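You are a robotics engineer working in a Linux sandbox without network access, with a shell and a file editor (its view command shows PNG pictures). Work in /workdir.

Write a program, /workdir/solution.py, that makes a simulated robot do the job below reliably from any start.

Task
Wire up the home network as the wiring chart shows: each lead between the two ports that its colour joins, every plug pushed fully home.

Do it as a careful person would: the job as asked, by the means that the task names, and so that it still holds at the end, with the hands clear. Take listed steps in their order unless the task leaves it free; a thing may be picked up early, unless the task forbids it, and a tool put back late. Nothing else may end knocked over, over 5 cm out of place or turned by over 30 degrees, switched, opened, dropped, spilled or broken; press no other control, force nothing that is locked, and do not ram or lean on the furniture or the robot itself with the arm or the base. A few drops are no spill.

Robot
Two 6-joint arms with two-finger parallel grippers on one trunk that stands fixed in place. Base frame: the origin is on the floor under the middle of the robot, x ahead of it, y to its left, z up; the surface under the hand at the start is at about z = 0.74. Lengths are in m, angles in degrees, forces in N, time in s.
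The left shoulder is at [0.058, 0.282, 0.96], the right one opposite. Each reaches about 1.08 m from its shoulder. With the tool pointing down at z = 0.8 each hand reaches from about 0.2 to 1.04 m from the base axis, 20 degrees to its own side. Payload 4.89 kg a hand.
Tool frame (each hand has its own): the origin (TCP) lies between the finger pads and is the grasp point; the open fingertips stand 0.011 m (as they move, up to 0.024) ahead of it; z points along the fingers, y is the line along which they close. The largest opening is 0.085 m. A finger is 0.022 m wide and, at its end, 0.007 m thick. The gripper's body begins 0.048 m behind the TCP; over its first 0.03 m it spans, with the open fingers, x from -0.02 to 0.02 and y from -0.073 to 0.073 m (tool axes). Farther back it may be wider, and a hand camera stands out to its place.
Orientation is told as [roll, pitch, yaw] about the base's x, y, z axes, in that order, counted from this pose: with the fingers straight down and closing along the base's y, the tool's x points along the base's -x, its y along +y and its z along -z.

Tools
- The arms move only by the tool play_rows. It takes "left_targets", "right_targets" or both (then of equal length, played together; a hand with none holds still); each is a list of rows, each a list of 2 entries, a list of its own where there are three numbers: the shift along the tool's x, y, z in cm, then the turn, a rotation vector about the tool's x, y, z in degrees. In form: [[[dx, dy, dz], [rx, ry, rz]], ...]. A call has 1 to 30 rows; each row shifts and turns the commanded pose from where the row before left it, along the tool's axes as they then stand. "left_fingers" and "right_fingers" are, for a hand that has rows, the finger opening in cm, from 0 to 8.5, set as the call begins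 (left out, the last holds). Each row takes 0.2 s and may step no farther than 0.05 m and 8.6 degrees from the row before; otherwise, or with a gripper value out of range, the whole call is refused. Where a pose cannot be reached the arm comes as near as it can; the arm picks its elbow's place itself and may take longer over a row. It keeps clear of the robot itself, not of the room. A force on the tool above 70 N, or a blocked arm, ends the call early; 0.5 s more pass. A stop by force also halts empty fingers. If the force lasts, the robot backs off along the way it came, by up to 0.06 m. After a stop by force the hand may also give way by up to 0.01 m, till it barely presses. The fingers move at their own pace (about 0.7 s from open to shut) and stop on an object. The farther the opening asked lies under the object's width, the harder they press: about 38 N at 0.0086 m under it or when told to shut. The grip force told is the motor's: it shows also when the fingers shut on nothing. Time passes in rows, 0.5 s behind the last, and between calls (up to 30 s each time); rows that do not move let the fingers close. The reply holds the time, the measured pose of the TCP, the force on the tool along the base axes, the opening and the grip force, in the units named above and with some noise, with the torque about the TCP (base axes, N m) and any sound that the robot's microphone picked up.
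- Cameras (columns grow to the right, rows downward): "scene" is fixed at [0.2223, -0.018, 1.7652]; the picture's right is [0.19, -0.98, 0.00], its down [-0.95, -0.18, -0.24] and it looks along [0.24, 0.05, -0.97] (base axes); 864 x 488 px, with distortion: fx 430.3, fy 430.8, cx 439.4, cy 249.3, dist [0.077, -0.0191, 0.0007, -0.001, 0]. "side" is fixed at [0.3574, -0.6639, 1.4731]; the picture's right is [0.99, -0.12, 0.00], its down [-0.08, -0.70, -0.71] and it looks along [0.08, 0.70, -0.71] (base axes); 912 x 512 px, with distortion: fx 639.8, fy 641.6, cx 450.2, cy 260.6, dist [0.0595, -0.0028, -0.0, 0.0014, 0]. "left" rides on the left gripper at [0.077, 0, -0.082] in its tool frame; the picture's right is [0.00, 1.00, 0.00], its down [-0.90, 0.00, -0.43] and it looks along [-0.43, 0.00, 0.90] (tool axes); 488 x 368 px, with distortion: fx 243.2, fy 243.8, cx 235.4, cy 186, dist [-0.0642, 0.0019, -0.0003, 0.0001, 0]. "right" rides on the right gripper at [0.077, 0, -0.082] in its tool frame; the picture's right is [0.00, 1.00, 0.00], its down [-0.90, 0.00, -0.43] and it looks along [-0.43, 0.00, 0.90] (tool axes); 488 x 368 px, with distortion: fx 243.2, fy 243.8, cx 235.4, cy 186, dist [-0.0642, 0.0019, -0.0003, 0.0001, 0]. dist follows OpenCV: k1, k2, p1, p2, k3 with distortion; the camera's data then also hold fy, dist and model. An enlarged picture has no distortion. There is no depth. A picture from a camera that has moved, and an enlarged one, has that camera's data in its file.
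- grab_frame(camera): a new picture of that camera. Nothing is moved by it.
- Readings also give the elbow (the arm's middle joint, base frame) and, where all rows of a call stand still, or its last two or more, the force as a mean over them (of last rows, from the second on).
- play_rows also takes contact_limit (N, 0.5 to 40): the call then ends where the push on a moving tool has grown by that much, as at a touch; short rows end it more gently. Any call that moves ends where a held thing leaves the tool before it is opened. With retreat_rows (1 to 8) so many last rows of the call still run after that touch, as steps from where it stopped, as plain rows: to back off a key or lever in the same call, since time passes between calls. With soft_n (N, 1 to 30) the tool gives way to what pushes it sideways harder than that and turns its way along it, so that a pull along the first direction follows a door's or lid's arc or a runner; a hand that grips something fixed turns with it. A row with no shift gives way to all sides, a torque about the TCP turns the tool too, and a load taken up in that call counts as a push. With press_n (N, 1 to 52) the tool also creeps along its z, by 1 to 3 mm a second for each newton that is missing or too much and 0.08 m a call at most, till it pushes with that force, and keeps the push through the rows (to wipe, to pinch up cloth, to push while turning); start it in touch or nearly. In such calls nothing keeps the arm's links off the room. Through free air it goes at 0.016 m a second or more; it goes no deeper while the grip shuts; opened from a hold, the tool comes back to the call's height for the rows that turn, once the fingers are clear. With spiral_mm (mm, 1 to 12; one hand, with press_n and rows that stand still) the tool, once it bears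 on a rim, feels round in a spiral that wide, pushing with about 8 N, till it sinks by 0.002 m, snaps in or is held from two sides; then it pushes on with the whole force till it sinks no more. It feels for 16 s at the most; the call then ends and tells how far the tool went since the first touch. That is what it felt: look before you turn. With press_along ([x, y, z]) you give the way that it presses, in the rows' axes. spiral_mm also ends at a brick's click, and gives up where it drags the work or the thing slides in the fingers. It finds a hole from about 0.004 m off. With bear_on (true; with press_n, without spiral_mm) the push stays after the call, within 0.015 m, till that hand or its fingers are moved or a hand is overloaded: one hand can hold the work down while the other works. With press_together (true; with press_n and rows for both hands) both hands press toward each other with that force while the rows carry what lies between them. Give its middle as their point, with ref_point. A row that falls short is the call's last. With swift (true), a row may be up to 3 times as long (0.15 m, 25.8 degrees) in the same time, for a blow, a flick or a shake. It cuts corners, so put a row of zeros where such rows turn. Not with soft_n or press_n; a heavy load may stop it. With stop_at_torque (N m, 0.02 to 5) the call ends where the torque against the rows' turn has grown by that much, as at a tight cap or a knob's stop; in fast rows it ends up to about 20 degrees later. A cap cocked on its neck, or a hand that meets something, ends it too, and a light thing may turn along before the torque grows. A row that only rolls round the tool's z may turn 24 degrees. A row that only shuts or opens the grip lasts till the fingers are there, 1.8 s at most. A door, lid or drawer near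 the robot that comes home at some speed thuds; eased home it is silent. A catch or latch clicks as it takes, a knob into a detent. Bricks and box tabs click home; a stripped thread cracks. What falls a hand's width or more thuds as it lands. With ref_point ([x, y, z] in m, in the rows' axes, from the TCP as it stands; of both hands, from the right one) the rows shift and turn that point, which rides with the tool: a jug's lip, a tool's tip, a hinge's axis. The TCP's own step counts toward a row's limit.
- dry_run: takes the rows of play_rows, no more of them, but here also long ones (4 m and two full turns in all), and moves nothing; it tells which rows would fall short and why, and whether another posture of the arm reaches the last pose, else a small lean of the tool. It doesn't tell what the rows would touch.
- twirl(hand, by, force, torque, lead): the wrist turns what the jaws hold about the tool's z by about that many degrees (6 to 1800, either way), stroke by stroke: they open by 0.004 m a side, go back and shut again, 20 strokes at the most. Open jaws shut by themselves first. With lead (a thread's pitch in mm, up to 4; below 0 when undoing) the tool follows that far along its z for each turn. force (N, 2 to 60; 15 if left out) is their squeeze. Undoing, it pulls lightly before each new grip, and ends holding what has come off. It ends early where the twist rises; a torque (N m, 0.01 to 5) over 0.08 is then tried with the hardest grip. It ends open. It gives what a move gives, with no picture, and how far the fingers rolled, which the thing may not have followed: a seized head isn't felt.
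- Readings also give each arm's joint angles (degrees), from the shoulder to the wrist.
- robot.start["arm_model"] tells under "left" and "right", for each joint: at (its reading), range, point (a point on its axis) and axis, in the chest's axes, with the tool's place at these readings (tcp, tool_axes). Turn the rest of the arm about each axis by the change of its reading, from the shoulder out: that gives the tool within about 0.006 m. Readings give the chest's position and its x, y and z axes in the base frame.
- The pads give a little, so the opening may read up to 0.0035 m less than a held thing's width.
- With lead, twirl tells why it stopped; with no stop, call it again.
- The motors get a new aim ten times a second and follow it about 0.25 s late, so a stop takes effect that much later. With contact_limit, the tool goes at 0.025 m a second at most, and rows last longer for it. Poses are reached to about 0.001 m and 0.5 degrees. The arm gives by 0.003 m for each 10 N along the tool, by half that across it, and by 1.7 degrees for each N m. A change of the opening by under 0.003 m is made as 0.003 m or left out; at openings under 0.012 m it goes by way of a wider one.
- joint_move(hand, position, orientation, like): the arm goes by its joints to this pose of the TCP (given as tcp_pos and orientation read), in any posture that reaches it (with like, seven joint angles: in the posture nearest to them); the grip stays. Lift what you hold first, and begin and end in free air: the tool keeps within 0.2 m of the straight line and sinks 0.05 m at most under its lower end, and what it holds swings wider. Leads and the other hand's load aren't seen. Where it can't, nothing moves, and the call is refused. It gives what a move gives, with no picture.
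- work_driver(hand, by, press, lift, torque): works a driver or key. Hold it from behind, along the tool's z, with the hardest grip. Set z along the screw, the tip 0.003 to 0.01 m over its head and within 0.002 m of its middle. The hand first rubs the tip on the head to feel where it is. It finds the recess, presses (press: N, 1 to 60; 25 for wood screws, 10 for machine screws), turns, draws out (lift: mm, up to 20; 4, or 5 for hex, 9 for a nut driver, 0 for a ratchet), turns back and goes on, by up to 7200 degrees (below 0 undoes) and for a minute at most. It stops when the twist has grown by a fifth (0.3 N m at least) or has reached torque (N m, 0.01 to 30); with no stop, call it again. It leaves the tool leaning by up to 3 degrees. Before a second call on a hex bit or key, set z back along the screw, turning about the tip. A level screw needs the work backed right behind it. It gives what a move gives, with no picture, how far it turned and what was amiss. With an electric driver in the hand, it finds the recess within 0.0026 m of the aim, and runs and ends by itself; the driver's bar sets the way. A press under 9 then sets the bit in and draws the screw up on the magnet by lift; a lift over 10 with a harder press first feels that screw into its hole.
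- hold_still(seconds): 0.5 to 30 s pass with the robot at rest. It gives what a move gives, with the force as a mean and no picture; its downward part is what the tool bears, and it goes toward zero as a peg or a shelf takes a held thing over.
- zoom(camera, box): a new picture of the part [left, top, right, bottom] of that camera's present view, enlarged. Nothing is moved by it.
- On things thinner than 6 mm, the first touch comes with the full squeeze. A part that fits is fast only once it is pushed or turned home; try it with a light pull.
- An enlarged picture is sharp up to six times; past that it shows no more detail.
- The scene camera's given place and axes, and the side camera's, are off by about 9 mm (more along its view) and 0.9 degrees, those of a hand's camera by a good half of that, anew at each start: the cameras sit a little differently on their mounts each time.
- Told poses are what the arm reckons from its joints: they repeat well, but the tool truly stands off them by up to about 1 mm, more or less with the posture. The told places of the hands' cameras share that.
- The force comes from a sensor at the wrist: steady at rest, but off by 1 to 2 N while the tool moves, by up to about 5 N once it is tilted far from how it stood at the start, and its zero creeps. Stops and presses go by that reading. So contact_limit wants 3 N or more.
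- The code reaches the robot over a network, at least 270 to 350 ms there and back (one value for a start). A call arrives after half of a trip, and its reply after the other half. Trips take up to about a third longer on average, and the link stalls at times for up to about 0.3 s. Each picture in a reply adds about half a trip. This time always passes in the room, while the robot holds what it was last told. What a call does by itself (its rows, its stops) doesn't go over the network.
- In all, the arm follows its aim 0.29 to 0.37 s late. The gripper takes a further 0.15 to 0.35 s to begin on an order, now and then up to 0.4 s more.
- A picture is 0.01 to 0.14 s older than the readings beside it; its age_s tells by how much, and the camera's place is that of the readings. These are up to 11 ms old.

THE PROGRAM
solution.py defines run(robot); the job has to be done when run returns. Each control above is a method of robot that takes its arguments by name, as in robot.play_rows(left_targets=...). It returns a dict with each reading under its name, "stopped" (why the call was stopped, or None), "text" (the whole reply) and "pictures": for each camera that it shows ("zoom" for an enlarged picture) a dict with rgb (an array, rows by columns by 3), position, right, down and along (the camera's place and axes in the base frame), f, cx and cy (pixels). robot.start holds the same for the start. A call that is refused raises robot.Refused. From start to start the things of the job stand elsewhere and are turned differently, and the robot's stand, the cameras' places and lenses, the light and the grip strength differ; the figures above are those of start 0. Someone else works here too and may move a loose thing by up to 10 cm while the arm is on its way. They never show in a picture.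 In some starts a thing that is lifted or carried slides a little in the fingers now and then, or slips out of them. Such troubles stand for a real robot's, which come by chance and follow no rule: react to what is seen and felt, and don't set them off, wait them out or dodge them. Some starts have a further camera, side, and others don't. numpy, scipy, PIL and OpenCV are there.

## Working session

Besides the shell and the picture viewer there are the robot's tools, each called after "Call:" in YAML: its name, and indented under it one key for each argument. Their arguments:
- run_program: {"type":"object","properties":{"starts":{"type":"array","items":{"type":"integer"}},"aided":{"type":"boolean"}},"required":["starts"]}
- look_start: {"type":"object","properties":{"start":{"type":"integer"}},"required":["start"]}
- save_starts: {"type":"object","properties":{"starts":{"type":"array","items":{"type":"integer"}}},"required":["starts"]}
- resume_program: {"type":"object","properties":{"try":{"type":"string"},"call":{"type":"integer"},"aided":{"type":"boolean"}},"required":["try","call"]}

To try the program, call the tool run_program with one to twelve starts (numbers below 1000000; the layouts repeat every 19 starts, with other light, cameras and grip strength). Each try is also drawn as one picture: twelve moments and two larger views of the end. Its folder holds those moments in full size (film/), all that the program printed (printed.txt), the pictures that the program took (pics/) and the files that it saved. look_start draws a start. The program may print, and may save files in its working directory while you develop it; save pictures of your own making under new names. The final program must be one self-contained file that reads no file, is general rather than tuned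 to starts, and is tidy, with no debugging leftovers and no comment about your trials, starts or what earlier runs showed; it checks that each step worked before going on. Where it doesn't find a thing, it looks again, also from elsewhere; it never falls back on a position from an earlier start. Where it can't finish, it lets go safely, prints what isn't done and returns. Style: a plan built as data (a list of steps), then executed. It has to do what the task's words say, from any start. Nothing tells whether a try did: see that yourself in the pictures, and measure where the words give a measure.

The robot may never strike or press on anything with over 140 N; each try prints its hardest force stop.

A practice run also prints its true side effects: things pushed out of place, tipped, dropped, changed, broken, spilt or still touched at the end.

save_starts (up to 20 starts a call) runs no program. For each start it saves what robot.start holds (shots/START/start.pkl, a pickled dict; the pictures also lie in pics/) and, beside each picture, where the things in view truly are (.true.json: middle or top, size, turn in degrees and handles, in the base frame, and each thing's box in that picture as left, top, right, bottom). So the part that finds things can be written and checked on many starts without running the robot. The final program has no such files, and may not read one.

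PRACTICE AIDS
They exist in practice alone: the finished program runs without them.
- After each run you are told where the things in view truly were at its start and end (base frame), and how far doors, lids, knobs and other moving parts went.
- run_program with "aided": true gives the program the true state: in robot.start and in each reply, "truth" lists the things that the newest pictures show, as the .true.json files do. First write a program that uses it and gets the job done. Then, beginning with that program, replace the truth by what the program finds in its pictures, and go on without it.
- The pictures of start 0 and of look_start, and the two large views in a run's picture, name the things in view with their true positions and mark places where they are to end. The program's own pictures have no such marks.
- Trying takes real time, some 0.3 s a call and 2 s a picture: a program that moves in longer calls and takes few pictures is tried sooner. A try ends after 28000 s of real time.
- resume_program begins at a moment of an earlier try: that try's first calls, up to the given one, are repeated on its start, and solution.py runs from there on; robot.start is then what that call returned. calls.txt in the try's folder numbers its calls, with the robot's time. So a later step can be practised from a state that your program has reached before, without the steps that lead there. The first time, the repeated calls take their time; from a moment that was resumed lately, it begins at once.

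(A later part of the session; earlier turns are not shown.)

```bash
cd /workdir && cat src/60_job.py
```

```text
# ---------------------------------------------------------------- the job

SEARCH_VIEWS = ((0.57, 0.2, 1.29), (0.5, 0.17, 1.31), (0.63, 0.17, 1.25), (0.54, 0.25, 1.31))
CALIBRATION_VIEWS = ((30.0, 0.0, 0.27), (55.0, -30.0, 0.26), (55.0, 0.0, 0.24), (55.0, 30.0, 0.26))
TRIES = 8
MOVES = 10
ROOM = 0.072
SURE_SCORE = 0.62
ROLL = 55.0
HOME_GAPS = (0.0006, 0.0009)


class Job:
    """What is known of the workplace, and the steps that a plan can name."""

    def __init__(self, robot):
        self.hands = {side: Hand(robot, side) for side in ("left", "right")}
        self.hand = None
        self.seated, self.pushed_at, self.replugged = set(), set(), []
        self.view = self.table = None
        self.attempt, self.pushes, self.rolls = 0, 0, 0
        self.ruled_out, self.moves, self.tried_at = [], [], []

    def use(self, hand):
        """Let one hand work, with the other one out of its way."""
        if self.hand is not hand:
            self.stand_clear()
            self.hand = hand
            hand.travel(*self.doorway(hand))
        return hand

    @staticmethod
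    def doorway(hand):
        """The pose by which a hand comes to the table and leaves it."""
        return np.array([0.38, hand.sign * 0.64, 1.22]), [0.0, 0.0, hand.sign * 20.0]

    def park(self, hand):
        if hand.rack is not None:
            rise(hand, height=CLEAR_HEIGHT)
            hand.travel(hand.rack.world([-0.17, hand.sign * 0.2, 0.36]), [0.0, 0.0, 0.0])
        hand.travel(*self.doorway(hand))
        hand.go(np.array([-0.02, hand.sign * 0.82, 1.22]), [0.0, 0.0, hand.sign * 80.0])

    def find_devices(self):
        """Look for the row of devices from above, from other places at each new attempt; both hands have to agree."""
        ahead, aside, height = SEARCH_VIEWS[self.attempt % len(SEARCH_VIEWS)]
        racks = []
        for hand in self.hands.values():
            hand.go(np.array([ahead, hand.sign * aside, height]), [0.0, 0.0, 0.0], settle=2)
            racks.append(find_rack(hand.look(np.array([ahead + 0.07, hand.sign * 0.08, 0.8]), 1.2).without_fingers()))
        if any(rack is None for rack in racks) or np.linalg.norm(racks[0].origin - racks[1].origin) > 0.05:
            raise Setback("the devices were not found")
        for hand in self.hands.values():
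            self.park(hand)
            hand.rack = Rack((racks[0].origin + racks[1].origin) / 2, (racks[0].yaw + racks[1].yaw) / 2)

    def calibrate_camera(self, side):
        """Calibrate a hand's camera on the ports, from other places at each new attempt."""
        hand, aside = self.use(self.hands[side]), (0.0, 0.03, 0.06, -0.02)[self.attempt % 4]
        rack, shots, places = hand.rack, [], [0.19 - aside, -0.03 + aside]
        hand.travel(rack.world([-0.15, hand.sign * 0.2, 0.3]), [0.0, 0.0, rack.yaw])
        for tilt, yaw, distance in CALIBRATION_VIEWS:
            for place in places:
                target = rack.world([0.0, hand.sign * place, PORT_HEIGHT])
                hand.go(*view_pose(target, distance, tilt, rack.yaw + hand.sign * yaw), settle=2)
                shots.append(hand.look(target, 1.7).remounted(-hand.mount))
            places.reverse()
        hand.go(rack.world([-0.17, hand.sign * 0.1, 0.3]), [0.0, 0.0, rack.yaw], settle=1)
        mount, rack, agreeing = calibrate(shots, rack)
        if agreeing < 25 or abs(rack.origin[2] - TABLE_Z) > 0.006:
            raise Setback("the views of the ports do not agree")
        for other in self.hands.values():
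            if not other.mount.any():
                other.rack = rack
        hand.mount = mount
        table = rack.world([-0.17, 0.0, 0.0])
        hand.white = np.median(hand.look(table, 1.5).rgb.reshape(-1, 3), axis=0)
        hand.white /= hand.white.mean()

    def survey(self):
        """Look over the table before the devices, from another place at each new attempt."""
        hand, rack, aside = self.hand, self.hand.rack, (0.0, 0.12, -0.06)[self.attempt % 3]
        rise(hand, height=CLEAR_HEIGHT)
        if not hand.travel(rack.world([-0.19, hand.sign * (0.04 + aside), 0.47]), [0.0, 2.0, rack.yaw], fingers=0.03, settle=2):
            raise Setback("the hand did not get over the table")
        shots = [hand.look(rack.world([x, y, 0.0]), 2.5) for x in (-0.09, -0.28) for y in (0.2, -0.2)]
        self.view = top_view(shots, hand.white, rack.world([-0.18, 0.0, 0.007]), rack.yaw, (0.44, 0.92))
        x, y, _ = np.moveaxis(rack.local(self.view.grid), -1, 0)
        beside = np.abs(y) > RACK_HALF_LENGTH
        table = table_top(self.view.rgb, self.view.seen, ~beside & (x > -0.03), hand.white, CELL)
        self.table = np.where(beside, table, np.logical_or.accumulate(table[::-1])[::-1] & (x < 0.002))
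        eye = rack.local(shots[0].origin)
        scale = (eye[2] - PORT_HEIGHT) / (eye[2] - 0.007)
        for colour, like in self.view.like.items():
            for name in self.seated.intersection(CHART[colour]):
                like[(eye[0] + scale * (x - eye[0]) > -0.04) & (np.abs(eye[1] + scale * (y - eye[1]) - PORTS[name][0]) < 0.013)] = 0.0

    def loose_plugs(self, colour):
        """The plugs of a lead that the last survey shows on the table; doubtful ones only if there are no others."""
        plugs = match_plugs(colour, self.view.like[colour], self.view.grid, self.hand.rack.yaw, self.table)
        plugs = [plug for plug in plugs if not self.is_ruled_out(plug)] or plugs
        return [plug for plug in plugs if plug is plugs[0] or plug.score > max(0.55, plugs[0].score - 0.4)][:len(self.open_ports(colour))]

    def is_ruled_out(self, plug):
        return any(np.linalg.norm(plug.middle - spot) < 0.015 for spot in self.ruled_out)

    def open_ports(self, colour):
        return [name for name in CHART[colour] if name not in self.seated]

    def clearance(self, plug):
        return -self.hand.rack.local(plug.middle)[0]

    def reach(self, hand, plug=None, name=None):
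        """The least slack that a hand has at a plug and at a port."""
        poses = []
        if plug is not None:
            poses.append(grasp_pose(hand, plug)[:2])
        if name is not None:
            poses.append((hand.rack.port(name) + GRIP_HEIGHT * UP, [0.0, 0.0, hand.rack.yaw]))
        return min(hand.slack(spot, angles) for pos, angles in poses for spot in (pos, over(hand, pos)))

    def choose_plug(self, colour, name):
        """The loose plug for a port: a sure one of its kind; a near one with room to grip it, or else the outer one."""
        self.survey()
        plugs, rack = self.loose_plugs(colour), self.hand.rack
        if not plugs:
            raise Setback("no loose plug was seen")

        def cost(plug):
            cramped = not has_room(rack, self.seated, *grasp_pose(self.hand, plug))
            way = -self.clearance(plug) if cramped else np.linalg.norm(plug.pos - rack.port(name)) + 2.0 * self.clearance(plug)
            return plug.score < SURE_SCORE, plug.kind != PORTS[name][1], cramped, way
        return min(plugs, key=cost)

    def hand_for(self, plug=None, name=None):
        """Take the hand that best reaches a plug and a port, or else the plug; the working one if it does well."""
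        def merit(hand):
            both = self.reach(hand, plug, name)
            return both > 0.04 and hand is self.hand, max(both, 0.01), self.reach(hand, plug) if plug else both
        return self.use(max(self.hands.values(), key=merit))

    def clear_places(self, plug, path, name, near):
        """Places before the devices at which a hand could fetch a plug for a port: bare ones near a point first.

        The plug and a path of its cable don't count as in the way.
        """
        view, rack = self.view, self.hand.rack
        bare = (view.cables < 0.6).astype(np.uint8)
        for points, wide in ((plug.world([[0.008, 0.0, 0.0], [-BODY_LENGTH, 0.0, 0.0]]), 0.022), (path, 0.008)):
            cv2.polylines(bare, [view.pixels(points)[:, ::-1].astype(np.int32)], False, 1, round(wide / CELL))
        room = CELL * cv2.distanceTransform(bare & self.table, cv2.DIST_L2, 3)[::10, ::10].ravel()
        spots = view.grid[::10, ::10].reshape(-1, 3)
        order = np.argsort(np.linalg.norm(spots - near, axis=1) - 12.0 * np.minimum(room, 0.032))
        for spot in spots[order][room[order] > 0.0]:
            place = replace(plug, pos=spot, angles=np.array([0.0, 0.0, rack.yaw]))
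            if self.is_open(spot) and max(self.reach(hand, place, name) for hand in self.hands.values()) > 0.02:
                yield spot

    def on_table(self, point):
        return self.view.sample(self.table, point[None])[0]

    def is_open(self, point):
        """Whether a point is over the table before the devices, and far enough from them for the gripper."""
        x, y, _ = self.hand.rack.local(point)
        return x < -0.115 and abs(y) < 0.29 and self.on_table(point)

    def is_in_range(self, colour, point, length):
        """Whether a lead with a seated end has slack when it is held at a point, that far from its loose end."""
        anchors = [self.hand.rack.port(name) for name in self.seated.intersection(CHART[colour])]
        return all(np.linalg.norm(point - anchor) < LEAD_LENGTH - length - 0.08 for anchor in anchors)

    def drag(self, plug, _name):
        drag_out(self.hand, plug, max(ROOM, self.clearance(plug) + 0.015))

    def part(self, plug, name):
        """Slide a plug aslant from what lies beside it, the way on which least is in the way."""
        _, angles, opening = grasp_pose(self.hand, plug)
        frame = turned([0.0, 0.0, plug.angles[2]])
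        ways = [way for way in 0.05 * heading(np.array([20.0, -20.0, 160.0, -160.0])) if self.is_open(plug.middle + frame @ way)]
        if ways:
            way = min(ways, key=lambda way: sum(len(crowding(plug.strands - share * way[:2], opening)) for share in (0.3, 0.6, 1.0)))
            slide(self.hand, plug, plug.middle + (plug.section[1] / 2 + FINGER_REACH) * UP, angles * UP, frame @ way)
        else:
            self.tug(plug, name)

    def pulls(self, plug, name):
        """Holds on a plug's cable and poses to draw them to: first those that bring the plug to a clear place."""
        hand, rack = self.hand, self.hand.rack
        path = follow_cable(self.view, plug)
        holds = [hold for hold in cable_holds(hand, self.view, plug, path, self.seated)
                 if self.on_table(hold.pos) and all(np.linalg.norm(hold.pos - spot) > 0.015 for spot in self.tried_at)]
        for hold in holds[:6]:
            near = hold.pos + max(0.0, 0.09 - hold.length) * heading(hold.away)
            for spot in self.clear_places(plug, path[:round(hold.length / CABLE_STEP) + 12], name, near):
                way = bearing(spot - plug.middle)
                pos, turn = spot + hold.length * heading(way), wrapped(way - hold.away)
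                if np.linalg.norm(spot - plug.middle) > 0.06 and abs(turn) < 70.0 and self.is_in_range(plug.colour, pos, hold.length):
                    yield hold, pos, hold.angles + [0.0, 0.0, turn]
        for hold in holds:
            onward = rack.local(hold.pos + 0.08 * heading(hold.away))
            yield hold, rack.world(np.clip(onward, [-0.28, -0.25, 0.0], [-0.14, 0.25, 0.0])), hold.angles

    def tug(self, plug, name):
        """Draw a plug by its cable into the open."""
        for hold, spot, angles in self.pulls(plug, name):
            pos = over(self.hand, spot, FINGER_REACH + 0.018)
            if self.hand.slack(pos, angles) > 0.015 and self.is_open(pos):
                self.tried_at.append(hold.pos)
                tug(self.hand, plug.colour, hold, pos, angles)
                return
        raise Setback("there is no way to draw the plug by its cable")

    def place_to_lay(self, plug, grip, name, roll):
        """The tool pose that lays a held plug near where it lay, turned no more than keeps the wrist off the devices."""
        hand = self.hand
        for spot in self.clear_places(plug, follow_cable(self.view, plug)[:10], name, plug.middle):
            if self.is_in_range(plug.colour, spot, BODY_LENGTH / 2):
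                for yaw in plug.angles[2] + np.array([0.0, 25.0, -25.0, 50.0, -50.0, 75.0, -75.0]):
                    place = replace(plug, pos=spot + 0.01 * heading(yaw), angles=np.array([0.0, 0.0, yaw]))
                    pos, angles = laying_pose(hand, grip, place, roll)
                    wrist = hand.rack.local(pos + 0.24 * turned(angles)[:, 2])
                    slack = min(self.reach(hand, place), hand.slack(pos, angles), hand.slack(over(hand, pos), angles))
                    if wrist[0] < -0.07 and slack > 0.015:
                        return pos, angles
        raise Setback("there is no place to lay the plug")

    def fetch(self, plug, name):
        """Pick up a plug and push it into its port; or else lay it down for a new grip.

        One that lay on its side is rolled: first away from the devices, then each way in turn, as its cable may turn it back.
        """
        hand = self.hand
        self.tried_at.append(plug.middle)
        grip = pick(hand, plug, self.seated)
        name = min(self.open_ports(plug.colour), key=lambda port: (PORTS[port][1] != grip.plug.kind, port != name))
        square = PORTS[name][1] == grip.plug.kind and abs(hand.width - BODIES[grip.plug.kind][1]) < 0.0009
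        if square and self.reach(hand, name=name) > 0.005:
            self.pushed_at.add(name)
            self.pushes += 1
            if insert(hand, grip, name):
                self.seated.add(name)
                return
        if grip.plug.on_side:
            roll = math.copysign(ROLL, wrapped(hand.rack.yaw - plug.angles[2])) * (-1.0) ** self.rolls
            self.rolls += 1
            put_down(hand, *self.place_to_lay(plug, grip, name, roll))
            self.tried_at.pop()
        else:
            put_down(hand, *self.place_to_lay(plug, grip, name, 0.0))

    def moves_for(self, plug):
        """What can be done with a plug, the most promising first."""
        rack = self.hand.rack
        pos, angles, opening = grasp_pose(self.hand, plug)
        if plug.strands is None:
            return [self.tug]
        if not has_room(rack, self.seated, pos, angles, opening):
            return [self.drag, self.tug] if has_room(rack, self.seated, *drag_pose(rack, plug), 0.0) else [self.tug]
        crowd = crowding(plug.strands, opening)
        crowded = len(crowd) > 20
        covered = crowded and max(crowd.min(), -crowd.max()) < plug.section[0] / 2
        if covered or plug.angles[1] > 25.0:
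            return [self.tug, self.fetch]
        if crowded or any(np.linalg.norm(plug.middle - spot) < 0.005 for spot in self.tried_at):
            return [self.tug, self.fetch] if self.part in self.moves[-3:] else [self.part]
        return [self.fetch, self.tug]

    def advance(self, colour, name):
        """Bring a loose plug into its port, or to where it is easier to grip; no move is made three times running.

        A plug of the other kind is passed over once, since moving one end of a lead can roll the other on its side.
        """
        plug = self.choose_plug(colour, name)
        hand = self.hand_for(plug, name)
        if self.reach(hand, plug) > 0.005 and not self.is_ruled_out(plug):
            self.ruled_out.append(plug.middle)
            plug = examine(hand, plug)
            if plug.kind != PORTS[name][1] and len(self.ruled_out) == 1 and len(self.open_ports(colour)) == 2:
                return
        self.ruled_out = []
        move = min(self.moves_for(plug), key=lambda move: self.moves[-2:] == [move, move])
        self.moves.append(move)
        move(plug, name)

    def next_to_clear(self, colour):
        """A loose plug that lies under a lead's ports, or one in its way out; and the clearance that it needs."""
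        rack, found, goal = self.hand.rack, None, ROOM + 0.02
        plugs = [plug for lead in CHART for plug in self.loose_plugs(lead) if plug.score > SURE_SCORE and not self.is_ruled_out(plug)]
        for plug in sorted(plugs, key=self.clearance):
            aside = rack.local(plug.middle)[1]
            if found is not None:
                if self.clearance(plug) < goal + 0.02 and abs(aside - rack.local(found.middle)[1]) < 0.035:
                    found, goal = plug, goal + 0.035
            elif self.clearance(plug) < ROOM and min(abs(aside - PORTS[name][0]) for name in CHART[colour]) < 0.13:
                found = plug
        return found, goal

    def clear_ports(self, colour):
        """Draw loose plugs out from under a lead's ports, where they could not be gripped once those are filled."""
        while len(self.moves) < MOVES // 2:
            self.survey()
            plug, goal = self.next_to_clear(colour)
            if plug is None:
                return
            hand = self.hand_for(plug)
            self.ruled_out.append(plug.middle)
            plug = examine(hand, plug)
            self.ruled_out.pop()
            self.moves.append(self.drag)
            if has_room(hand.rack, self.seated, *drag_pose(hand.rack, plug), 0.0):
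                drag_out(hand, plug, goal)
            else:
                self.tug(plug, None)

    def secure(self, colour, name):
        """Look whether a port has its plug; push that again if it stands out, or else plug it in afresh.

        A plug that has been plugged in afresh twice is judged by the looser measure.
        """
        hand = self.hand_for(name=name)
        for look in range(3):
            plug, spent = plug_in_port(hand, colour, name), self.replugged.count(name) == 2
            if plug is None:
                self.seated.discard(name)
                self.pushed_at.discard(name)
                return False
            if name in self.seated and -hand.rack.local(plug.pos)[0] < HOME_GAPS[spent]:
                return True
            self.seated.add(name)
            self.pushes += 1
            if look == 1 and not spent:
                self.replugged.append(name)
                plug_afresh(hand, plug, name)
            else:
                press_again(hand, plug, name)
        raise Setback("the plug does not go home")

    def connect(self, colour, name):
        """See to it that a port has its plug fully home."""
        while not (name in self.pushed_at and self.secure(colour, name)):
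            if len(self.moves) >= MOVES:
                raise Setback("the plug is not in yet")
            self.advance(colour, name)

    def let_go(self):
        """Set down what the working hand holds, away from the devices, and lift the hand clear."""
        hand = self.hand
        if hand is not None and hand.rack is not None:
            if THINNEST_CABLE < hand.width < 0.024 and hand.squeeze > 5.0:
                hand.shift(-max(0.0, 0.13 + hand.rack.local(hand.aim)[0]) * heading(hand.rack.yaw), step=0.005, contact_limit=6.0)
                lower(hand, off_table(hand, over(hand, hand.aim, 0.0), hand.aim_angles, 0.03, 0.003), hand.aim_angles)
            rise(hand, hand.width + 0.012 if hand.squeeze > 5.0 else None)

    def stand_clear(self):
        if self.hand is not None:
            self.park(self.hand)

    def hindrance(self, colour, points):
        """How much a seated lead is likely to be in the way at these points of another, most of all near the devices."""
        rack = self.hand.rack
        ports, out = np.array([rack.port(name) for name in CHART[colour]]), -heading(rack.yaw)
        sag = math.sqrt(LEAD_LENGTH ** 2 - np.sum((ports[0] - ports[1]) ** 2)) / 2
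        hull = cv2.convexHull(np.float32([*ports, *(ports + 0.08 * out), ports.mean(axis=0) + (sag + 0.02) * out])[:, :2].copy())
        inside = np.array([cv2.pointPolygonTest(hull, tuple(point[:2]), True) for point in points])
        depth = rack.local(points)[:, 0]
        return np.mean(ramp(inside, -0.04, 0.02) + ramp(depth, -0.12, -0.02) * (0.5 + 3.5 * ramp(inside, -0.13, -0.02)) + 0.1 * depth)

    def wiring_plan(self):
        """The steps of the wiring: the leads in the order in which they least cover each other."""
        rack = self.hand.rack
        plugs = {colour: self.loose_plugs(colour) for colour in CHART}
        ends = {colour: [np.r_[[plug.middle] * 4, follow_cable(self.view, plug)[:40:5]] for plug in plugs[colour]] for colour in CHART}
        costs = {(first, later): sum(self.hindrance(first, end) for end in ends[later]) for first, later in permutations(CHART, 2)}
        plan = []
        for colour in min(permutations(CHART), key=lambda order: sum(costs[pair] for pair in combinations(order, 2))):
            start = plugs[colour][0].pos if plugs[colour] else rack.origin
            names = sorted(CHART[colour], key=lambda name: (PORTS[name][1] == "barrel", np.linalg.norm(rack.port(name) - start)))
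            plan += [("clear_ports", colour)] + [("connect", colour, name) for name in names]
        return plan

    def execute(self, plan):
        """Carry out each step, trying again after a setback; give the steps that were not done."""
        undone = []
        for step, *arguments in plan:
            self.ruled_out, self.moves, self.tried_at, self.rolls = [], [], [], 0
            for self.attempt in range(TRIES):
                try:
                    getattr(self, step)(*arguments)
                    break
                except Setback as setback:
                    print(f"{step} {', '.join(arguments)}: {setback}")
                    with suppress(Setback):
                        self.let_go()
            else:
                undone.append((step, *arguments))
        return undone


SETUP_PLAN = [("find_devices",), ("calibrate_camera", "right"), ("calibrate_camera", "left"), ("survey",)]
CHECK_PLAN = sorted((("connect", colour, name) for colour in CHART for name in CHART[colour]), key=lambda step: -PORTS[step[2]][0])


def run(robot):
    job = Job(robot)
    undone = CHECK_PLAN
    if not any(job.execute([step]) for step in SETUP_PLAN):
        job.execute(job.wiring_plan())
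        for _ in range(3):
            pushes = job.pushes
            undone = job.execute(CHECK_PLAN)
            if job.pushes == pushes:
                break
    job.execute([("stand_clear",)])
    for _, colour, name in undone:
        print(f"Not done: the {colour} lead is not home in {name}.")
    if not undone:
        print("All five leads are wired as the chart shows.")
```

```bash
cd /workdir && cat src/10_head.py src/50_hand.py
```

```text
"""Wire up the home network: five leads, ten plugs, as the wiring chart shows.

The hands find the row of devices, calibrate their cameras on its ports, and then work
through a plan of one step per port: find the plug, pick it up, push it home, check it.
Lengths are in m, angles in degrees and forces in N.
"""
import math
from contextlib import suppress
from dataclasses import dataclass, field, replace
from itertools import combinations, permutations

import cv2
import numpy as np
from scipy.ndimage import map_coordinates
from scipy.optimize import least_squares
from scipy.spatial.transform import Rotation

# ---------------------------------------------------------------- the job and its parts

CHART = {
    "black": ("battery 12 V", "modem POWER"),
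    "red": ("battery 9 V", "router POWER"),
    "white": ("battery USB", "drive POWER"),
    "blue": ("modem LAN", "router WAN"),
    "yellow": ("router LAN 1", "drive LAN"),
}

# Each device: its left and right end along the row, its height and depth, its grey value.
DEVICES = {
    "modem": (0.2985, 0.191, 0.071, 0.076, 0.9),
    "battery": (0.169, 0.021, 0.077, 0.086, 0.12),
    "router": (0.0035, -0.184, 0.071, 0.086, 0.9),
    "drive": (-0.2015, -0.3005, 0.080, 0.076, 0.35),
}

# Each port: its place along the row and the kind of plug that it takes.
PORTS = {
    "modem POWER": (0.2674, "barrel"),
    "modem LAN": (0.2234, "lan"),
    "battery 12 V": (0.1403, "barrel"),
    "battery 9 V": (0.0953, "barrel"),
    "battery USB": (0.0501, "usb"),
    "router POWER": (-0.0246, "barrel"),
    "router WAN": (-0.0679, "lan"),
    "router LAN 1": (-0.1118, "lan"),
    "router LAN 2": (-0.1548, "lan"),
    "drive POWER": (-0.2296, "barrel"),
    "drive LAN": (-0.2718, "lan"),
}
PORT_HEIGHT = 0.046
PORT_MARKS = {"barrel": (0.0073, 0.0073), "lan": (0.0137, 0.0100), "usb": (0.0143, 0.0068)}
TABLE_Z = 0.74

# Each kind of plug: the length, width and height of its body and of its metal tip.
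BODY_LENGTH = 0.0265
BODIES = {"barrel": (BODY_LENGTH, 0.012, 0.012), "lan": (BODY_LENGTH, 0.015, 0.013), "usb": (BODY_LENGTH, 0.017, 0.010)}
TIPS = {"barrel": (0.010, 0.0055, 0.0055), "lan": (0.012, 0.0117, 0.008), "usb": (0.009, 0.012, 0.0045)}
ROUNDING = 0.003
BOOT_RADII = (0.0039, 0.0026)
BOOT_LENGTH = 0.010
LEAD_LENGTH = 0.47

# ---------------------------------------------------------------- handling one plug

CELL = 0.001
FINGER_REACH = 0.024
GRIP_BACK = 0.0145
GRIP_HEIGHT = 0.0188
THINNEST_PLUG = 0.007
THINNEST_CABLE = 0.0008
CABLE_OPENING = 0.013
CABLE_STEP = 0.005
TRAVEL_HEIGHT = 0.125
CLEAR_HEIGHT = 0.3
RACK_HEIGHT = 0.082
RACK_HALF_LENGTH = 0.315


@dataclass
class Grip:
    """Where a held plug's front end lies from the TCP (x ahead, z up), and how it is pitched."""
    plug: Plug
    offset: np.ndarray
    pitch: float

    def plug_in(self, hand):
        return replace(self.plug, pos=hand.pos + turned(hand.angles) @ self.offset,
                       angles=hand.angles + [self.plug.angles[0], self.pitch, 0.0])

    def tool_pose(self, front, yaw):
        """The tool pose in which the plug lies level with its front end at that point."""
        angles = np.array([0.0, -self.pitch, yaw])
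        return front - turned(angles) @ self.offset, angles


def over(hand, pos, height=TRAVEL_HEIGHT):
    return np.array([pos[0], pos[1], hand.rack.origin[2] + height])


def gripper_points(pos, angles, opening):
    """Points on the sides of the gripper and under its camera."""
    heights = np.arange(-FINGER_REACH, 0.0701, 0.004)
    wide = np.interp(heights, [-FINGER_REACH, -0.005, 0.027, 0.07], [opening / 2 + 0.007, opening / 2 + 0.017, opening / 2 + 0.033, 0.066])
    deep = np.interp(heights, [-FINGER_REACH, 0.027, 0.046, 0.047], [0.011, 0.015, 0.015, 0.02])
    points = [np.c_[x * deep, y * wide, heights] for x in (-1, 1) for y in np.linspace(-1, 1, 9)]
    points.append(np.array([[x, y, 0.062] for x in (-0.1, -0.055) for y in (-0.025, 0.025)]))
    return pos + np.concatenate(points) @ turned(angles).T


def off_table(hand, pos, angles, opening, gap):
    """The TCP's place, raised if need be so that the gripper keeps a gap to the table."""
    return pos + max(0.0, hand.rack.origin[2] + gap - gripper_points(pos, angles, opening)[:, 2].min()) * UP


def has_room(rack, seated, pos, angles, opening):
    """Whether the gripper can come down to this pose past the devices and the plugs in them."""
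    x, y, z = rack.local(gripper_points(pos, angles, opening)).T
    hits = (x > -0.002) & (np.abs(y) < RACK_HALF_LENGTH) & (z < RACK_HEIGHT)
    for name in seated:
        half = np.where(x > -0.04, 0.011, 0.005)
        hits |= (x > -0.06) & (np.abs(y - PORTS[name][0]) < half) & (z < PORT_HEIGHT + half)
    return not hits.any()


def grasp_pose(hand, plug):
    """The tool pose for gripping a plug, leaning back for one that points up, and the opening to come down with."""
    yaw = hand.yaw_for(plug.middle, plug.angles[2])
    angles = np.array([0.0, max(plug.angles[1], -25.0) if plug.angles[1] < -4.5 else 0.0, yaw])
    opening = plug.section[0] + 0.010 + 0.0005 * abs(wrapped(yaw - plug.angles[2]))
    pos = plug.world([-GRIP_BACK, 0.0, 0.0]) + turned(angles) @ [0.0, 0.0, GRIP_HEIGHT]
    return off_table(hand, pos, angles, opening, 0.0008), angles, opening


@dataclass
class View:
    """A level rectangle seen from above: its points, their colours, which were seen, and which leads they are like."""
    grid: np.ndarray
    rgb: np.ndarray
    seen: np.ndarray
    like: dict

    @property
    def cables(self):
        return np.maximum.reduce(list(self.like.values()))

    def pixels(self, points):
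        """The rows and columns of points."""
        corner = self.grid[0, 0]
        return (points - corner) @ np.array([self.grid[1, 0] - corner, self.grid[0, 1] - corner]).T / CELL ** 2

    def sample(self, image, points):
        return map_coordinates(image, np.moveaxis(self.pixels(points), -1, 0), order=1)


def top_view(shots, white, middle, yaw, extent):
    ahead, left = heading(yaw), heading(yaw + 90.0)
    shape = tuple(round(side / CELL) for side in extent)
    grid = plane_grid(middle + extent[0] / 2 * ahead + extent[1] / 2 * left, -CELL * ahead, -CELL * left, shape)
    rgb, seen = mosaic(shots, grid)
    if not seen.any():
        raise Setback("the camera did not get the place in view")
    rgb[~seen] = np.median(rgb[seen], axis=0)
    return View(grid, rgb, seen, likeness(rgb, white, CELL))


def strands_near(shot, white, plug):
    """The points (x, y in the plug's frame) at which cable other than its own end lies round a plug."""
    view = top_view([shot], white, plug.middle - 0.002 * UP, plug.angles[2], (0.13, 0.09))
    x, y, _ = np.moveaxis((view.grid - plug.pos) @ turned([0.0, 0.0, plug.angles[2]]), -1, 0)
    body = (x < 0.006) & (np.abs(y) < np.where(x > -BODY_LENGTH - 0.004, plug.section[0] / 2 + 0.0025, 0.0055))
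    tip = (x > -0.002) & (x < TIPS[plug.kind][0] + 0.007) & (np.abs(y) < TIPS[plug.kind][1] / 2 + 0.003)
    light = tints(view.rgb, white)[0].astype(np.float32)
    masks = {colour: values > 0.95 for colour, values in view.like.items()}
    masks["black"] &= ~body & ~tip & (light < np.median(light) - 0.6)
    thin, wide = (cv2.morphologyEx(light, cv2.MORPH_TOPHAT, np.ones((size, size))) for size in (7, 21))
    masks["white"] = ~tip & ((view.like["white"] > 0.15) & (thin > 0.14) | (view.like["white"] > 0.6) & (wide > 0.22))
    masks[plug.colour] &= ~body
    found = np.zeros(x.shape, bool)
    for mask in masks.values():
        mask = cv2.morphologyEx((view.seen & mask).astype(np.uint8), cv2.MORPH_OPEN, np.ones((2, 2)))
        _, labels, stats, _ = cv2.connectedComponentsWithStats(mask)
        found |= (mask > 0) & (np.hypot(stats[:, 2], stats[:, 3]) > 16)[labels]
    return np.c_[x[found], y[found]]


def colour_match(shot, white, plug):
    """How well a picture's colours bear out a plug's pose; much less so if they better suit it end for end."""
    like = top_view([shot], white, plug.middle, plug.angles[2], (2 * STENCIL_REACH + CELL,) * 2).like[plug.colour]
    forward, backward = (float(np.sum(like * stencil(plug.kind, plug.section[0], turn, CELL))) for turn in (0.0, 180.0))
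    return forward - 2.0 * max(0.0, backward - forward)


def fit_guess(hand, guess, shots):
    """The best fit of either kind of a lead's plugs round a guess, lying flat or on its side, low or propped up.

    Its score counts both its edges and its colours.
    """
    fits = []
    for height in (0.009, 0.026):
        sight = guess.middle - shots[-1].origin
        pos = guess.pos + sight * (hand.rack.origin[2] + height - guess.middle[2]) / sight[2]
        for roll in (0.0, 90.0):
            for kind in kinds_of(guess.colour):
                if not roll or kind != "barrel" and max(fit.score for fit in fits) < 0.85:
                    start = Plug(guess.colour, kind, pos, np.array([roll, 0.0, guess.angles[2]]))
                    fit = fit_plug(start, shots, hand.white, [0.004, 0.003, 0.004, 12.0, 12.0, 6.0])
                    fits.append(replace(fit, score=fit.score - 0.0005 * roll))
        if max(fit.score for fit in fits) > 0.6:
            break
    best = max(fits, key=lambda fit: fit.score)
    return replace(best, score=(best.score + colour_match(shots[-1], hand.white, best)) / 2)


def examine(hand, plug):
    """Look at a plug from nearby, from two sides, and give its exact kind and pose."""
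    pos, (_, _, yaw), opening = grasp_pose(hand, plug)
    aside = heading(yaw + 90.0)
    if aside @ heading(hand.rack.yaw) * (hand.rack.local(pos)[0] + 0.15) > 0.0:
        aside = -aside
    shots = []
    for spot in (over(hand, pos + 0.06 * aside, TRAVEL_HEIGHT + 0.02), over(hand, pos)):
        hand.travel(spot, [0.0, 0.0, yaw], fingers=opening, settle=1)
        shots.append(hand.look(plug.middle, 2.8))
    view = top_view(shots[1:], hand.white, plug.middle, yaw, (0.13, 0.13))
    near = view.seen & (np.linalg.norm(view.grid - plug.middle, axis=-1) < 0.02)
    best = replace(plug, score=0.0)
    for guess in match_plugs(plug.colour, view.like[plug.colour], view.grid, yaw, near)[:2] + [plug]:
        if best.score < 0.7:
            best = max(best, fit_guess(hand, guess, shots), key=lambda fit: fit.score)
    if best.score < 0.54 or any(np.linalg.norm(best.pos - hand.rack.port(name)) < 0.005 for name in CHART[plug.colour]):
        raise Setback("no loose plug where one seemed to lie")
    if abs(best.angles[1]) < 4.5 and best.middle[2] < over(hand, best.pos, best.section[1] / 2 + 0.0035)[2]:
        flat = replace(best, pos=over(hand, best.pos, best.section[1] / 2), angles=best.angles * [1.0, 0.0, 1.0])
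        best = fit_plug(flat, shots[1:], hand.white, [0.002, 0.002, 0.00005, 3.0, 0.1, 2.0])
    return replace(best, strands=strands_near(shots[1], hand.white, best))


def lower(hand, pos, angles):
    """Come down to a pose, the last part slowly; tell whether nothing was in the way."""
    hand.reckon()
    done = (hand.go(pos + 0.006 * UP, angles, step=0.005, contact_limit=4.0)
            and hand.go(pos, angles, step=0.0015, contact_limit=4.0))
    if not done:
        hand.shift(0.0005 * UP)
    return done


def rise(hand, fingers=None, height=TRAVEL_HEIGHT):
    """Lift the empty hand; if a loop of cable holds a finger, follow its pull till it slips off."""
    if fingers is not None:
        hand.grip(fingers)
    idle = hand.force
    for _ in range(6):
        goal = over(hand, hand.aim, height)
        if hand.aim[2] > goal[2] - 0.002 or hand.go(goal, step=0.015, contact_limit=6.0):
            return
        pull = hand.rack.origin - hand.pos if hand.stopped == "out of reach" else hand.force - idle
        hand.shift(0.04 * heading(bearing(pull)) - 0.01 * UP, step=0.01, contact_limit=8.0)
    raise Setback("a finger is caught in a lead")


def crowding(strands, opening):
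    """How far to a plug's left each of these points lies that is where the fingers would close on it."""
    x, y = strands.T
    return y[(x > -BODY_LENGTH - 0.004) & (x < -0.002) & (np.abs(y) < opening / 2 + 0.006)]


def pick(hand, plug, seated):
    """Grip a plug by the sides of its body, and draw it from under any cable on its tip."""
    pos, angles, opening = grasp_pose(hand, plug)
    hand.go(over(hand, pos), angles, fingers=opening)
    lower(hand, pos, angles)
    if hand.pos[2] > pos[2] + 0.0055:
        raise Setback("the fingers came down on something")
    seen = fit_plug(plug, [hand.look(plug.middle, 2.8)], hand.white, [0.006, 0.002, 0.0007, 4.0, 3.0, 5.0])
    if seen.score < (0.2 if plug.on_side else 0.4):
        raise Setback("the plug has moved")
    pos = grasp_pose(hand, replace(seen, angles=np.r_[plug.angles[:2], seen.angles[2]]))[0]
    if np.linalg.norm(pos[:2] - hand.pos[:2]) > 0.002 and has_room(hand.rack, seated, pos, angles, opening):
        hand.go(np.r_[pos[:2], hand.aim[2]], step=0.003, contact_limit=6.0)
    width = hand.grip(0.0)
    if width < THINNEST_PLUG:
        raise Setback("the fingers shut on nothing")
    offset = turned(hand.angles).T @ (seen.pos - hand.pos) * [1.0, 0.0, 1.0]
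    lies = [replace(seen, kind=kind, angles=np.array([roll, 0.0, 0.0])) for kind in kinds_of(plug.colour) for roll in (0.0, 90.0)]
    grip = Grip(min(lies, key=lambda lie: abs(lie.section[0] - width)), offset, seen.angles[1] - hand.angles[1])
    x, y = plug.strands.T
    back = hand.aim - 0.022 * heading(angles[2]) + 0.002 * UP
    covered = np.any((x > -BODY_LENGTH / 2) & (x < TIPS[plug.kind][0]) & (np.abs(y) < 0.012))
    if covered and has_room(hand.rack, seated, back, angles, width):
        hand.go(back, step=0.004, contact_limit=4.0)
    return grip


def carry(hand, pos, angles):
    """Lift the held plug and take it over a pose, stopping if its lead catches."""
    for spot, turn in ((over(hand, hand.aim), hand.aim_angles), (over(hand, pos), angles)):
        arrived = hand.travel(spot, turn, step=0.02, contact_limit=6.0)
        if hand.width < THINNEST_PLUG:
            raise Setback("the plug slipped out")
        if not arrived:
            raise Setback("the lead is caught")


def slide(hand, plug, pos, angles, way):
    """Lay the shut fingertips on a plug at that pose, and slide it slowly by that way over the table."""
    hand.go(over(hand, pos), angles, fingers=0.0, settle=1)
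    hand.reckon()
    if hand.go(pos + 0.008 * UP, step=0.005, contact_limit=4.0):
        hand.go(over(hand, pos, plug.section[1] + FINGER_REACH - 0.004), step=0.001, contact_limit=3.0)
    if not hand.stopped or hand.pos[2] > pos[2] + 0.008:
        raise Setback("the fingertips did not meet the plug")
    hand.shift(-0.0013 * UP)
    hand.shift(way, step=0.0015, contact_limit=12.0)
    rise(hand)


def drag_pose(rack, plug):
    """The tool pose in which the shut fingertips lie on a plug near the devices."""
    x, y, z = rack.local(plug.middle)
    return rack.world([min(x + 0.003, -0.0175), y, z + plug.section[1] / 2 + FINGER_REACH]), np.array([0.0, 0.0, rack.yaw])


def drag_out(hand, plug, distance):
    """Slide a plug till it is that far from the devices."""
    rack = hand.rack
    depth = rack.local(plug.middle)[0]
    way = -heading(rack.yaw) * (distance + depth + 0.022)
    if depth > -0.013:
        way = -0.018 * heading(rack.yaw) - 0.035 * heading(plug.angles[2])
    slide(hand, plug, *drag_pose(rack, plug), way)


def follow_cable(view, plug):
    """Points along a plug's cable, from its boot on, found by keeping the best of many smooth paths."""
    like = cv2.GaussianBlur(np.maximum(view.like[plug.colour], 0.4 * view.cables), (0, 0), 0.001 / CELL)
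    bends = np.arange(-30.0, 31.0, 6.0)
    paths = plug.world([[-BODY_LENGTH - BOOT_LENGTH, aside, 0.0] for aside in (-0.002, 0.0, 0.002)])[:, None]
    yaws, merits = np.full(3, plug.angles[2] + 180.0), np.zeros(3)
    for _ in range(56):
        ways = (yaws[:, None] + bends).ravel()
        ends = np.repeat(paths[:, -1], len(bends), axis=0) + CABLE_STEP * heading(ways)
        gains = (merits[:, None] - (bends / 36.0) ** 2).ravel() + view.sample(like, ends)
        order = np.argsort(-gains)
        distinct = np.unique(np.round(np.c_[ends[order] / 0.0015, ways[order] / 12.0]), axis=0, return_index=True)[1]
        kept = order[np.sort(distinct)[:300]]
        paths, yaws, merits = np.concatenate([paths[kept // len(bends)], ends[kept, None]], axis=1), ways[kept], gains[kept]
    return paths[0]


@dataclass
class Hold:
    """A place at which to grip a plug's cable: the tool's pose, the yaw away from the plug, and how far off that is."""
    pos: np.ndarray
    angles: np.ndarray
    away: float
    length: float


def cable_holds(hand, view, plug, path, seated):
    """The places at which a hand can grip a plug's cable; those near the plug and clear of other cable first."""
    under_fingers = [[x, side * y, 0.0] for x in np.linspace(-0.014, 0.014, 15) for y in (0.006, 0.008, 0.01, 0.012, 0.014) for side in (-1, 1)]
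    cables, holds = view.cables, []
    for index in range(3, len(path) - 2):
        away = bearing(path[index + 2] - path[index - 2])
        facing = hand.arm_heading(path[index])
        hold = Hold(over(hand, path[index], FINGER_REACH + 0.0008), np.array([0.0, 0.0, facing + wrapped(2.0 * (away - facing)) / 2.0]),
                    away, BODY_LENGTH / 2 + BOOT_LENGTH + index * CABLE_STEP)
        own = view.sample(view.like[plug.colour], path[index - 2:index + 3]).mean()
        crowding = view.sample(cables, path[index] + under_fingers @ turned(hold.angles).T).mean()
        if own > 0.5 and hand.slack(hold.pos, hold.angles) > 0.015 and has_room(hand.rack, seated, hold.pos, hold.angles, CABLE_OPENING):
            holds.append((2.0 * crowding + 0.1 * (1.0 - own) + 0.6 * abs(hold.length - 0.05), index, hold))
    return [hold for _, _, hold in sorted(holds)]


def tug(hand, colour, hold, pos, angles):
    """Grip a plug's cable, and draw the plug after the hand to that pose."""
    hand.travel(over(hand, hold.pos), hold.angles, fingers=CABLE_OPENING, settle=1)
    ground = over(hand, hold.pos, 0.004)
    view = top_view([hand.look(ground, 2.8)], hand.white, ground, hold.angles[2], (0.09, 0.09))
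    offsets = np.linspace(-0.008, 0.008, 17)
    across, along = (np.outer(offsets, heading(hold.angles[2] + turn)) for turn in (90.0, 0.0))
    ridge = view.sample(cv2.GaussianBlur(view.like[colour], (0, 0), 0.0015 / CELL), ground + across[:, None] + along).mean(axis=1)
    if ridge.max() < 0.4:
        raise Setback("the cable is not where it seemed to lie")
    spot = hold.pos + across[np.argmax(ridge - 20.0 * np.abs(offsets))]
    hand.go(over(hand, spot))
    lower(hand, spot, hold.angles)
    if hand.pos[2] > spot[2] + 0.006:
        raise Setback("the fingers came down on something")
    if hand.grip(0.0) < THINNEST_CABLE:
        raise Setback("the fingers shut on nothing")
    if hand.go(np.r_[hand.aim[:2], pos[2]] + 0.025 * heading(hold.away), step=0.005, contact_limit=5.0):
        hand.go(pos, angles, step=0.01, contact_limit=5.0)
    rise(hand, CABLE_OPENING + 0.005)


def laying_pose(hand, grip, place, roll):
    """The tool pose for laying the held plug on the table at a place, rolled by so much."""
    angles = np.array([roll, -np.clip(grip.pitch, -10.0, 25.0), hand.yaw_for(place.pos, place.angles[2])])
    pos = over(hand, place.pos, grip.plug.section[1] / 2 + 0.001) - turned(angles) @ grip.offset
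    return off_table(hand, pos, angles, hand.width + 0.012, 0.002), angles


def rebend(hand, pos, yaw):
    """Hold a plug that is on its side high and nose down, so that its cable takes a bend that will keep it flat."""
    for back, pitch in ((0.08, 40.0), (0.0, 40.0), (0.08, 20.0), (0.0, 20.0), (0.0, 0.0)):
        top, angles = over(hand, pos - back * heading(yaw), 0.22), [0.0, pitch, yaw]
        if hand.rack.local(top)[0] < -0.09 and hand.slack(top, angles) > 0.015:
            hand.go(top, angles, step=0.02, contact_limit=8.0)
            return


def put_down(hand, pos, angles):
    """Lay the held plug on the table with the tool in that pose, which is rolled for a plug that is on its side."""
    upright = angles * [0.0, 1.0, 1.0]
    carry(hand, pos, upright)
    if angles[0]:
        rebend(hand, pos, angles[2])
        if not hand.go(over(hand, pos, 0.1), angles, step=0.02, contact_limit=12.0):
            raise Setback("the lead is caught")
    lower(hand, pos, angles)
    rise(hand, hand.width + 0.012)
    hand.go(hand.aim, upright)


def measure_grip(hand, grip):
    """Look at the held plug; give the grip as it is now, or None, and the picture."""
    known = grip.plug_in(hand)
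    shot = hand.look(known.world([-0.005, 0.0, 0.0]), 2.5)
    for leeway in ([0.003, 0.0018, 0.0008, 1.0, 3.0, 1.0], [0.006, 0.001, 0.003, 1.0, 12.0, 1.0]):
        seen = fit_plug(known, [shot], hand.white, leeway)
        if seen.score > 0.3:
            held = replace(grip.plug, score=seen.score)
            return Grip(held, turned(hand.angles).T @ (seen.pos - hand.pos), seen.angles[1] - hand.angles[1]), shot
    return None, shot


def recentre(hand, grip):
    """Mend the calibration by how far a held plug seemed to lie off the middle of the fingers."""
    if grip.plug.score > 0.5:
        error = 0.7 * grip.offset[1]
        hand.mount = hand.mount - error * np.eye(6)[0]
        hand.rack = replace(hand.rack, origin=hand.rack.world([0.0, -0.7 * error, 0.0]))


def snapped_in(hand):
    return "snap" in hand.heard or "click" in hand.heard


def push_home(hand, grip, port):
    """Push the held plug into a port till it goes no farther; tell whether it snapped in."""
    inward, tip = heading(hand.rack.yaw), TIPS[grip.plug.kind][0]
    idle, snapped, push = hand.force @ inward, False, 0.0
    gap = (port - grip.plug_in(hand).pos) @ inward
    for _ in range(14):
        before, stroke = gap, 0.002 if push > 35.0 else 0.004
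        hand.shift(stroke * inward, step=0.001)
        push, gap = idle - hand.force @ inward, (port - grip.plug_in(hand).pos) @ inward
        snapped = snapped or snapped_in(hand)
        on_face = push > 10.0 and gap > tip - 0.003 and before - gap < 0.15 * stroke
        if hand.stopped or on_face or push > (25.0 if snapped else 56.0) or gap < -0.006:
            break
    hand.go(hand.pos, hand.aim_angles)
    return snapped


def feel_for_port(hand):
    """Feel round with the held plug's tip on the device till it finds the hole; tell whether it snapped in."""
    hand.play([STILL] * 2, press_n=12.0, spiral_mm=5.0, press_along=(hand.axes.T @ heading(hand.rack.yaw)).tolist())
    hand.rest()
    return snapped_in(hand)


def insert(hand, grip, name):
    """Bring the held plug before a port, line it up by sight and push it home; tell whether that worked."""
    rack = hand.rack
    port, inward, tip = rack.port(name), heading(rack.yaw), TIPS[grip.plug.kind][0]
    carry(hand, *grip.tool_pose(port - (tip + 0.013) * inward, rack.yaw))
    for up in (0.0005, 0.002, -0.002):
        if not hand.go(*grip.tool_pose(port - (tip + 0.013) * inward, rack.yaw), step=0.005, settle=1, contact_limit=6.0):
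            if (port - grip.plug_in(hand).pos) @ inward > tip - 0.002:
                return False
            break
        grip, shot = measure_grip(hand, grip)
        if grip is None or not -8.0 < grip.pitch < 28.0 or grip.offset[0] < 0.011:
            return False
        aim = locate_port(shot, rack, name, port, 0.0045)
        if aim is None:
            aim, grip = port, replace(grip, offset=grip.offset * [1.0, 0.0, 1.0])
        aim = aim + up * UP
        hand.reckon()
        if not hand.go(*grip.tool_pose(aim - (tip + 0.006) * inward, rack.yaw), step=0.004, contact_limit=5.0):
            continue
        for gap in (0.003, 0.001):
            hand.trim(*grip.tool_pose(aim - (tip + gap) * inward, rack.yaw), 0.002 * inward)
        home = push_home(hand, grip, port)
        if not home and (port - grip.plug_in(hand).pos) @ inward > tip - 0.003:
            home = feel_for_port(hand) | push_home(hand, grip, port)
        if hand.width < THINNEST_PLUG:
            raise Setback("the plug slipped out")
        seen = None if home else measure_grip(hand, grip)[0]
        if home or (seen is not None and (port - seen.plug_in(hand).pos) @ inward < 0.002):
            break
        grip = seen or grip
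    else:
        hand.shift(-0.025 * inward, step=0.005, contact_limit=25.0)
        return False
    rise(hand, hand.width + 0.012)
    recentre(hand, grip)
    return True


def take_hold(hand, plug):
    """Grip a plug that stands in its port; give the grip, or None."""
    pos, angles = plug.world([-GRIP_BACK - 0.002, 0.0, GRIP_HEIGHT]), np.array([0.0, 0.0, hand.rack.yaw])
    hand.go(over(hand, pos), angles, fingers=plug.section[0] + 0.01)
    if lower(hand, pos, angles) and hand.grip(0.0) > THINNEST_PLUG:
        return Grip(plug, turned(hand.angles).T @ (plug.pos - hand.pos), 0.0)
    return None


def leave_hold(hand, plug):
    """Let go of a plug that stands in its port, and back off the device before rising."""
    hand.grip(plug.section[0] + 0.012)
    hand.shift(-0.005 * heading(hand.rack.yaw))
    rise(hand)


def press_again(hand, plug, name):
    """Grip a plug that stands in its port, and push it home."""
    grip = take_hold(hand, plug)
    if grip is not None:
        push_home(hand, grip, hand.rack.port(name))
    leave_hold(hand, plug)


def plug_afresh(hand, plug, name):
    """Draw a plug out of its port, sweep any cable off the port with its tip, and push it in again."""
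    rack, grip = hand.rack, take_hold(hand, plug)
    if grip is None or abs(hand.width - plug.section[0]) > 0.0009:
        leave_hold(hand, plug)
        raise Setback("the fingers did not get the plug alone")
    inward, tip = heading(rack.yaw), TIPS[plug.kind][0]
    hand.shift(-(tip + 0.013) * inward, step=0.0015)
    grip = measure_grip(hand, grip)[0]
    if grip is None or hand.width < THINNEST_PLUG:
        raise Setback("the plug slipped out")
    before = rack.port(name) - (tip + 0.0012) * inward
    for front in (before + 0.015 * UP - 0.012 * inward, before + 0.015 * UP, before - 0.026 * UP):
        if not hand.go(*grip.tool_pose(front, rack.yaw), step=0.003, contact_limit=5.0):
            break
    hand.shift(-0.04 * inward, step=0.005, contact_limit=6.0)
    if not insert(hand, grip, name):
        raise Setback("the plug did not go in again")


def plug_in_port(hand, colour, name):
    """Look at a port from above, from up to three places; give the plug that is in it, or None."""
    rack = hand.rack
    home = Plug(colour, PORTS[name][1], rack.port(name) - 0.001 * heading(rack.yaw), np.array([0.0, 0.0, rack.yaw]))
    for aside in (0.0, 0.04, -0.04):
        hand.travel(over(hand, home.world([-0.015, hand.sign * aside, 0.0]), TRAVEL_HEIGHT + 0.02), home.angles, fingers=0.03, settle=1)
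        fit = fit_plug(home, [hand.look(home.middle, 4.0)], hand.white, [0.004, 0.001, 0.0002, 1.0, 1.5, 2.0])
        if fit.score > 0.45:
            return fit
    return None
```

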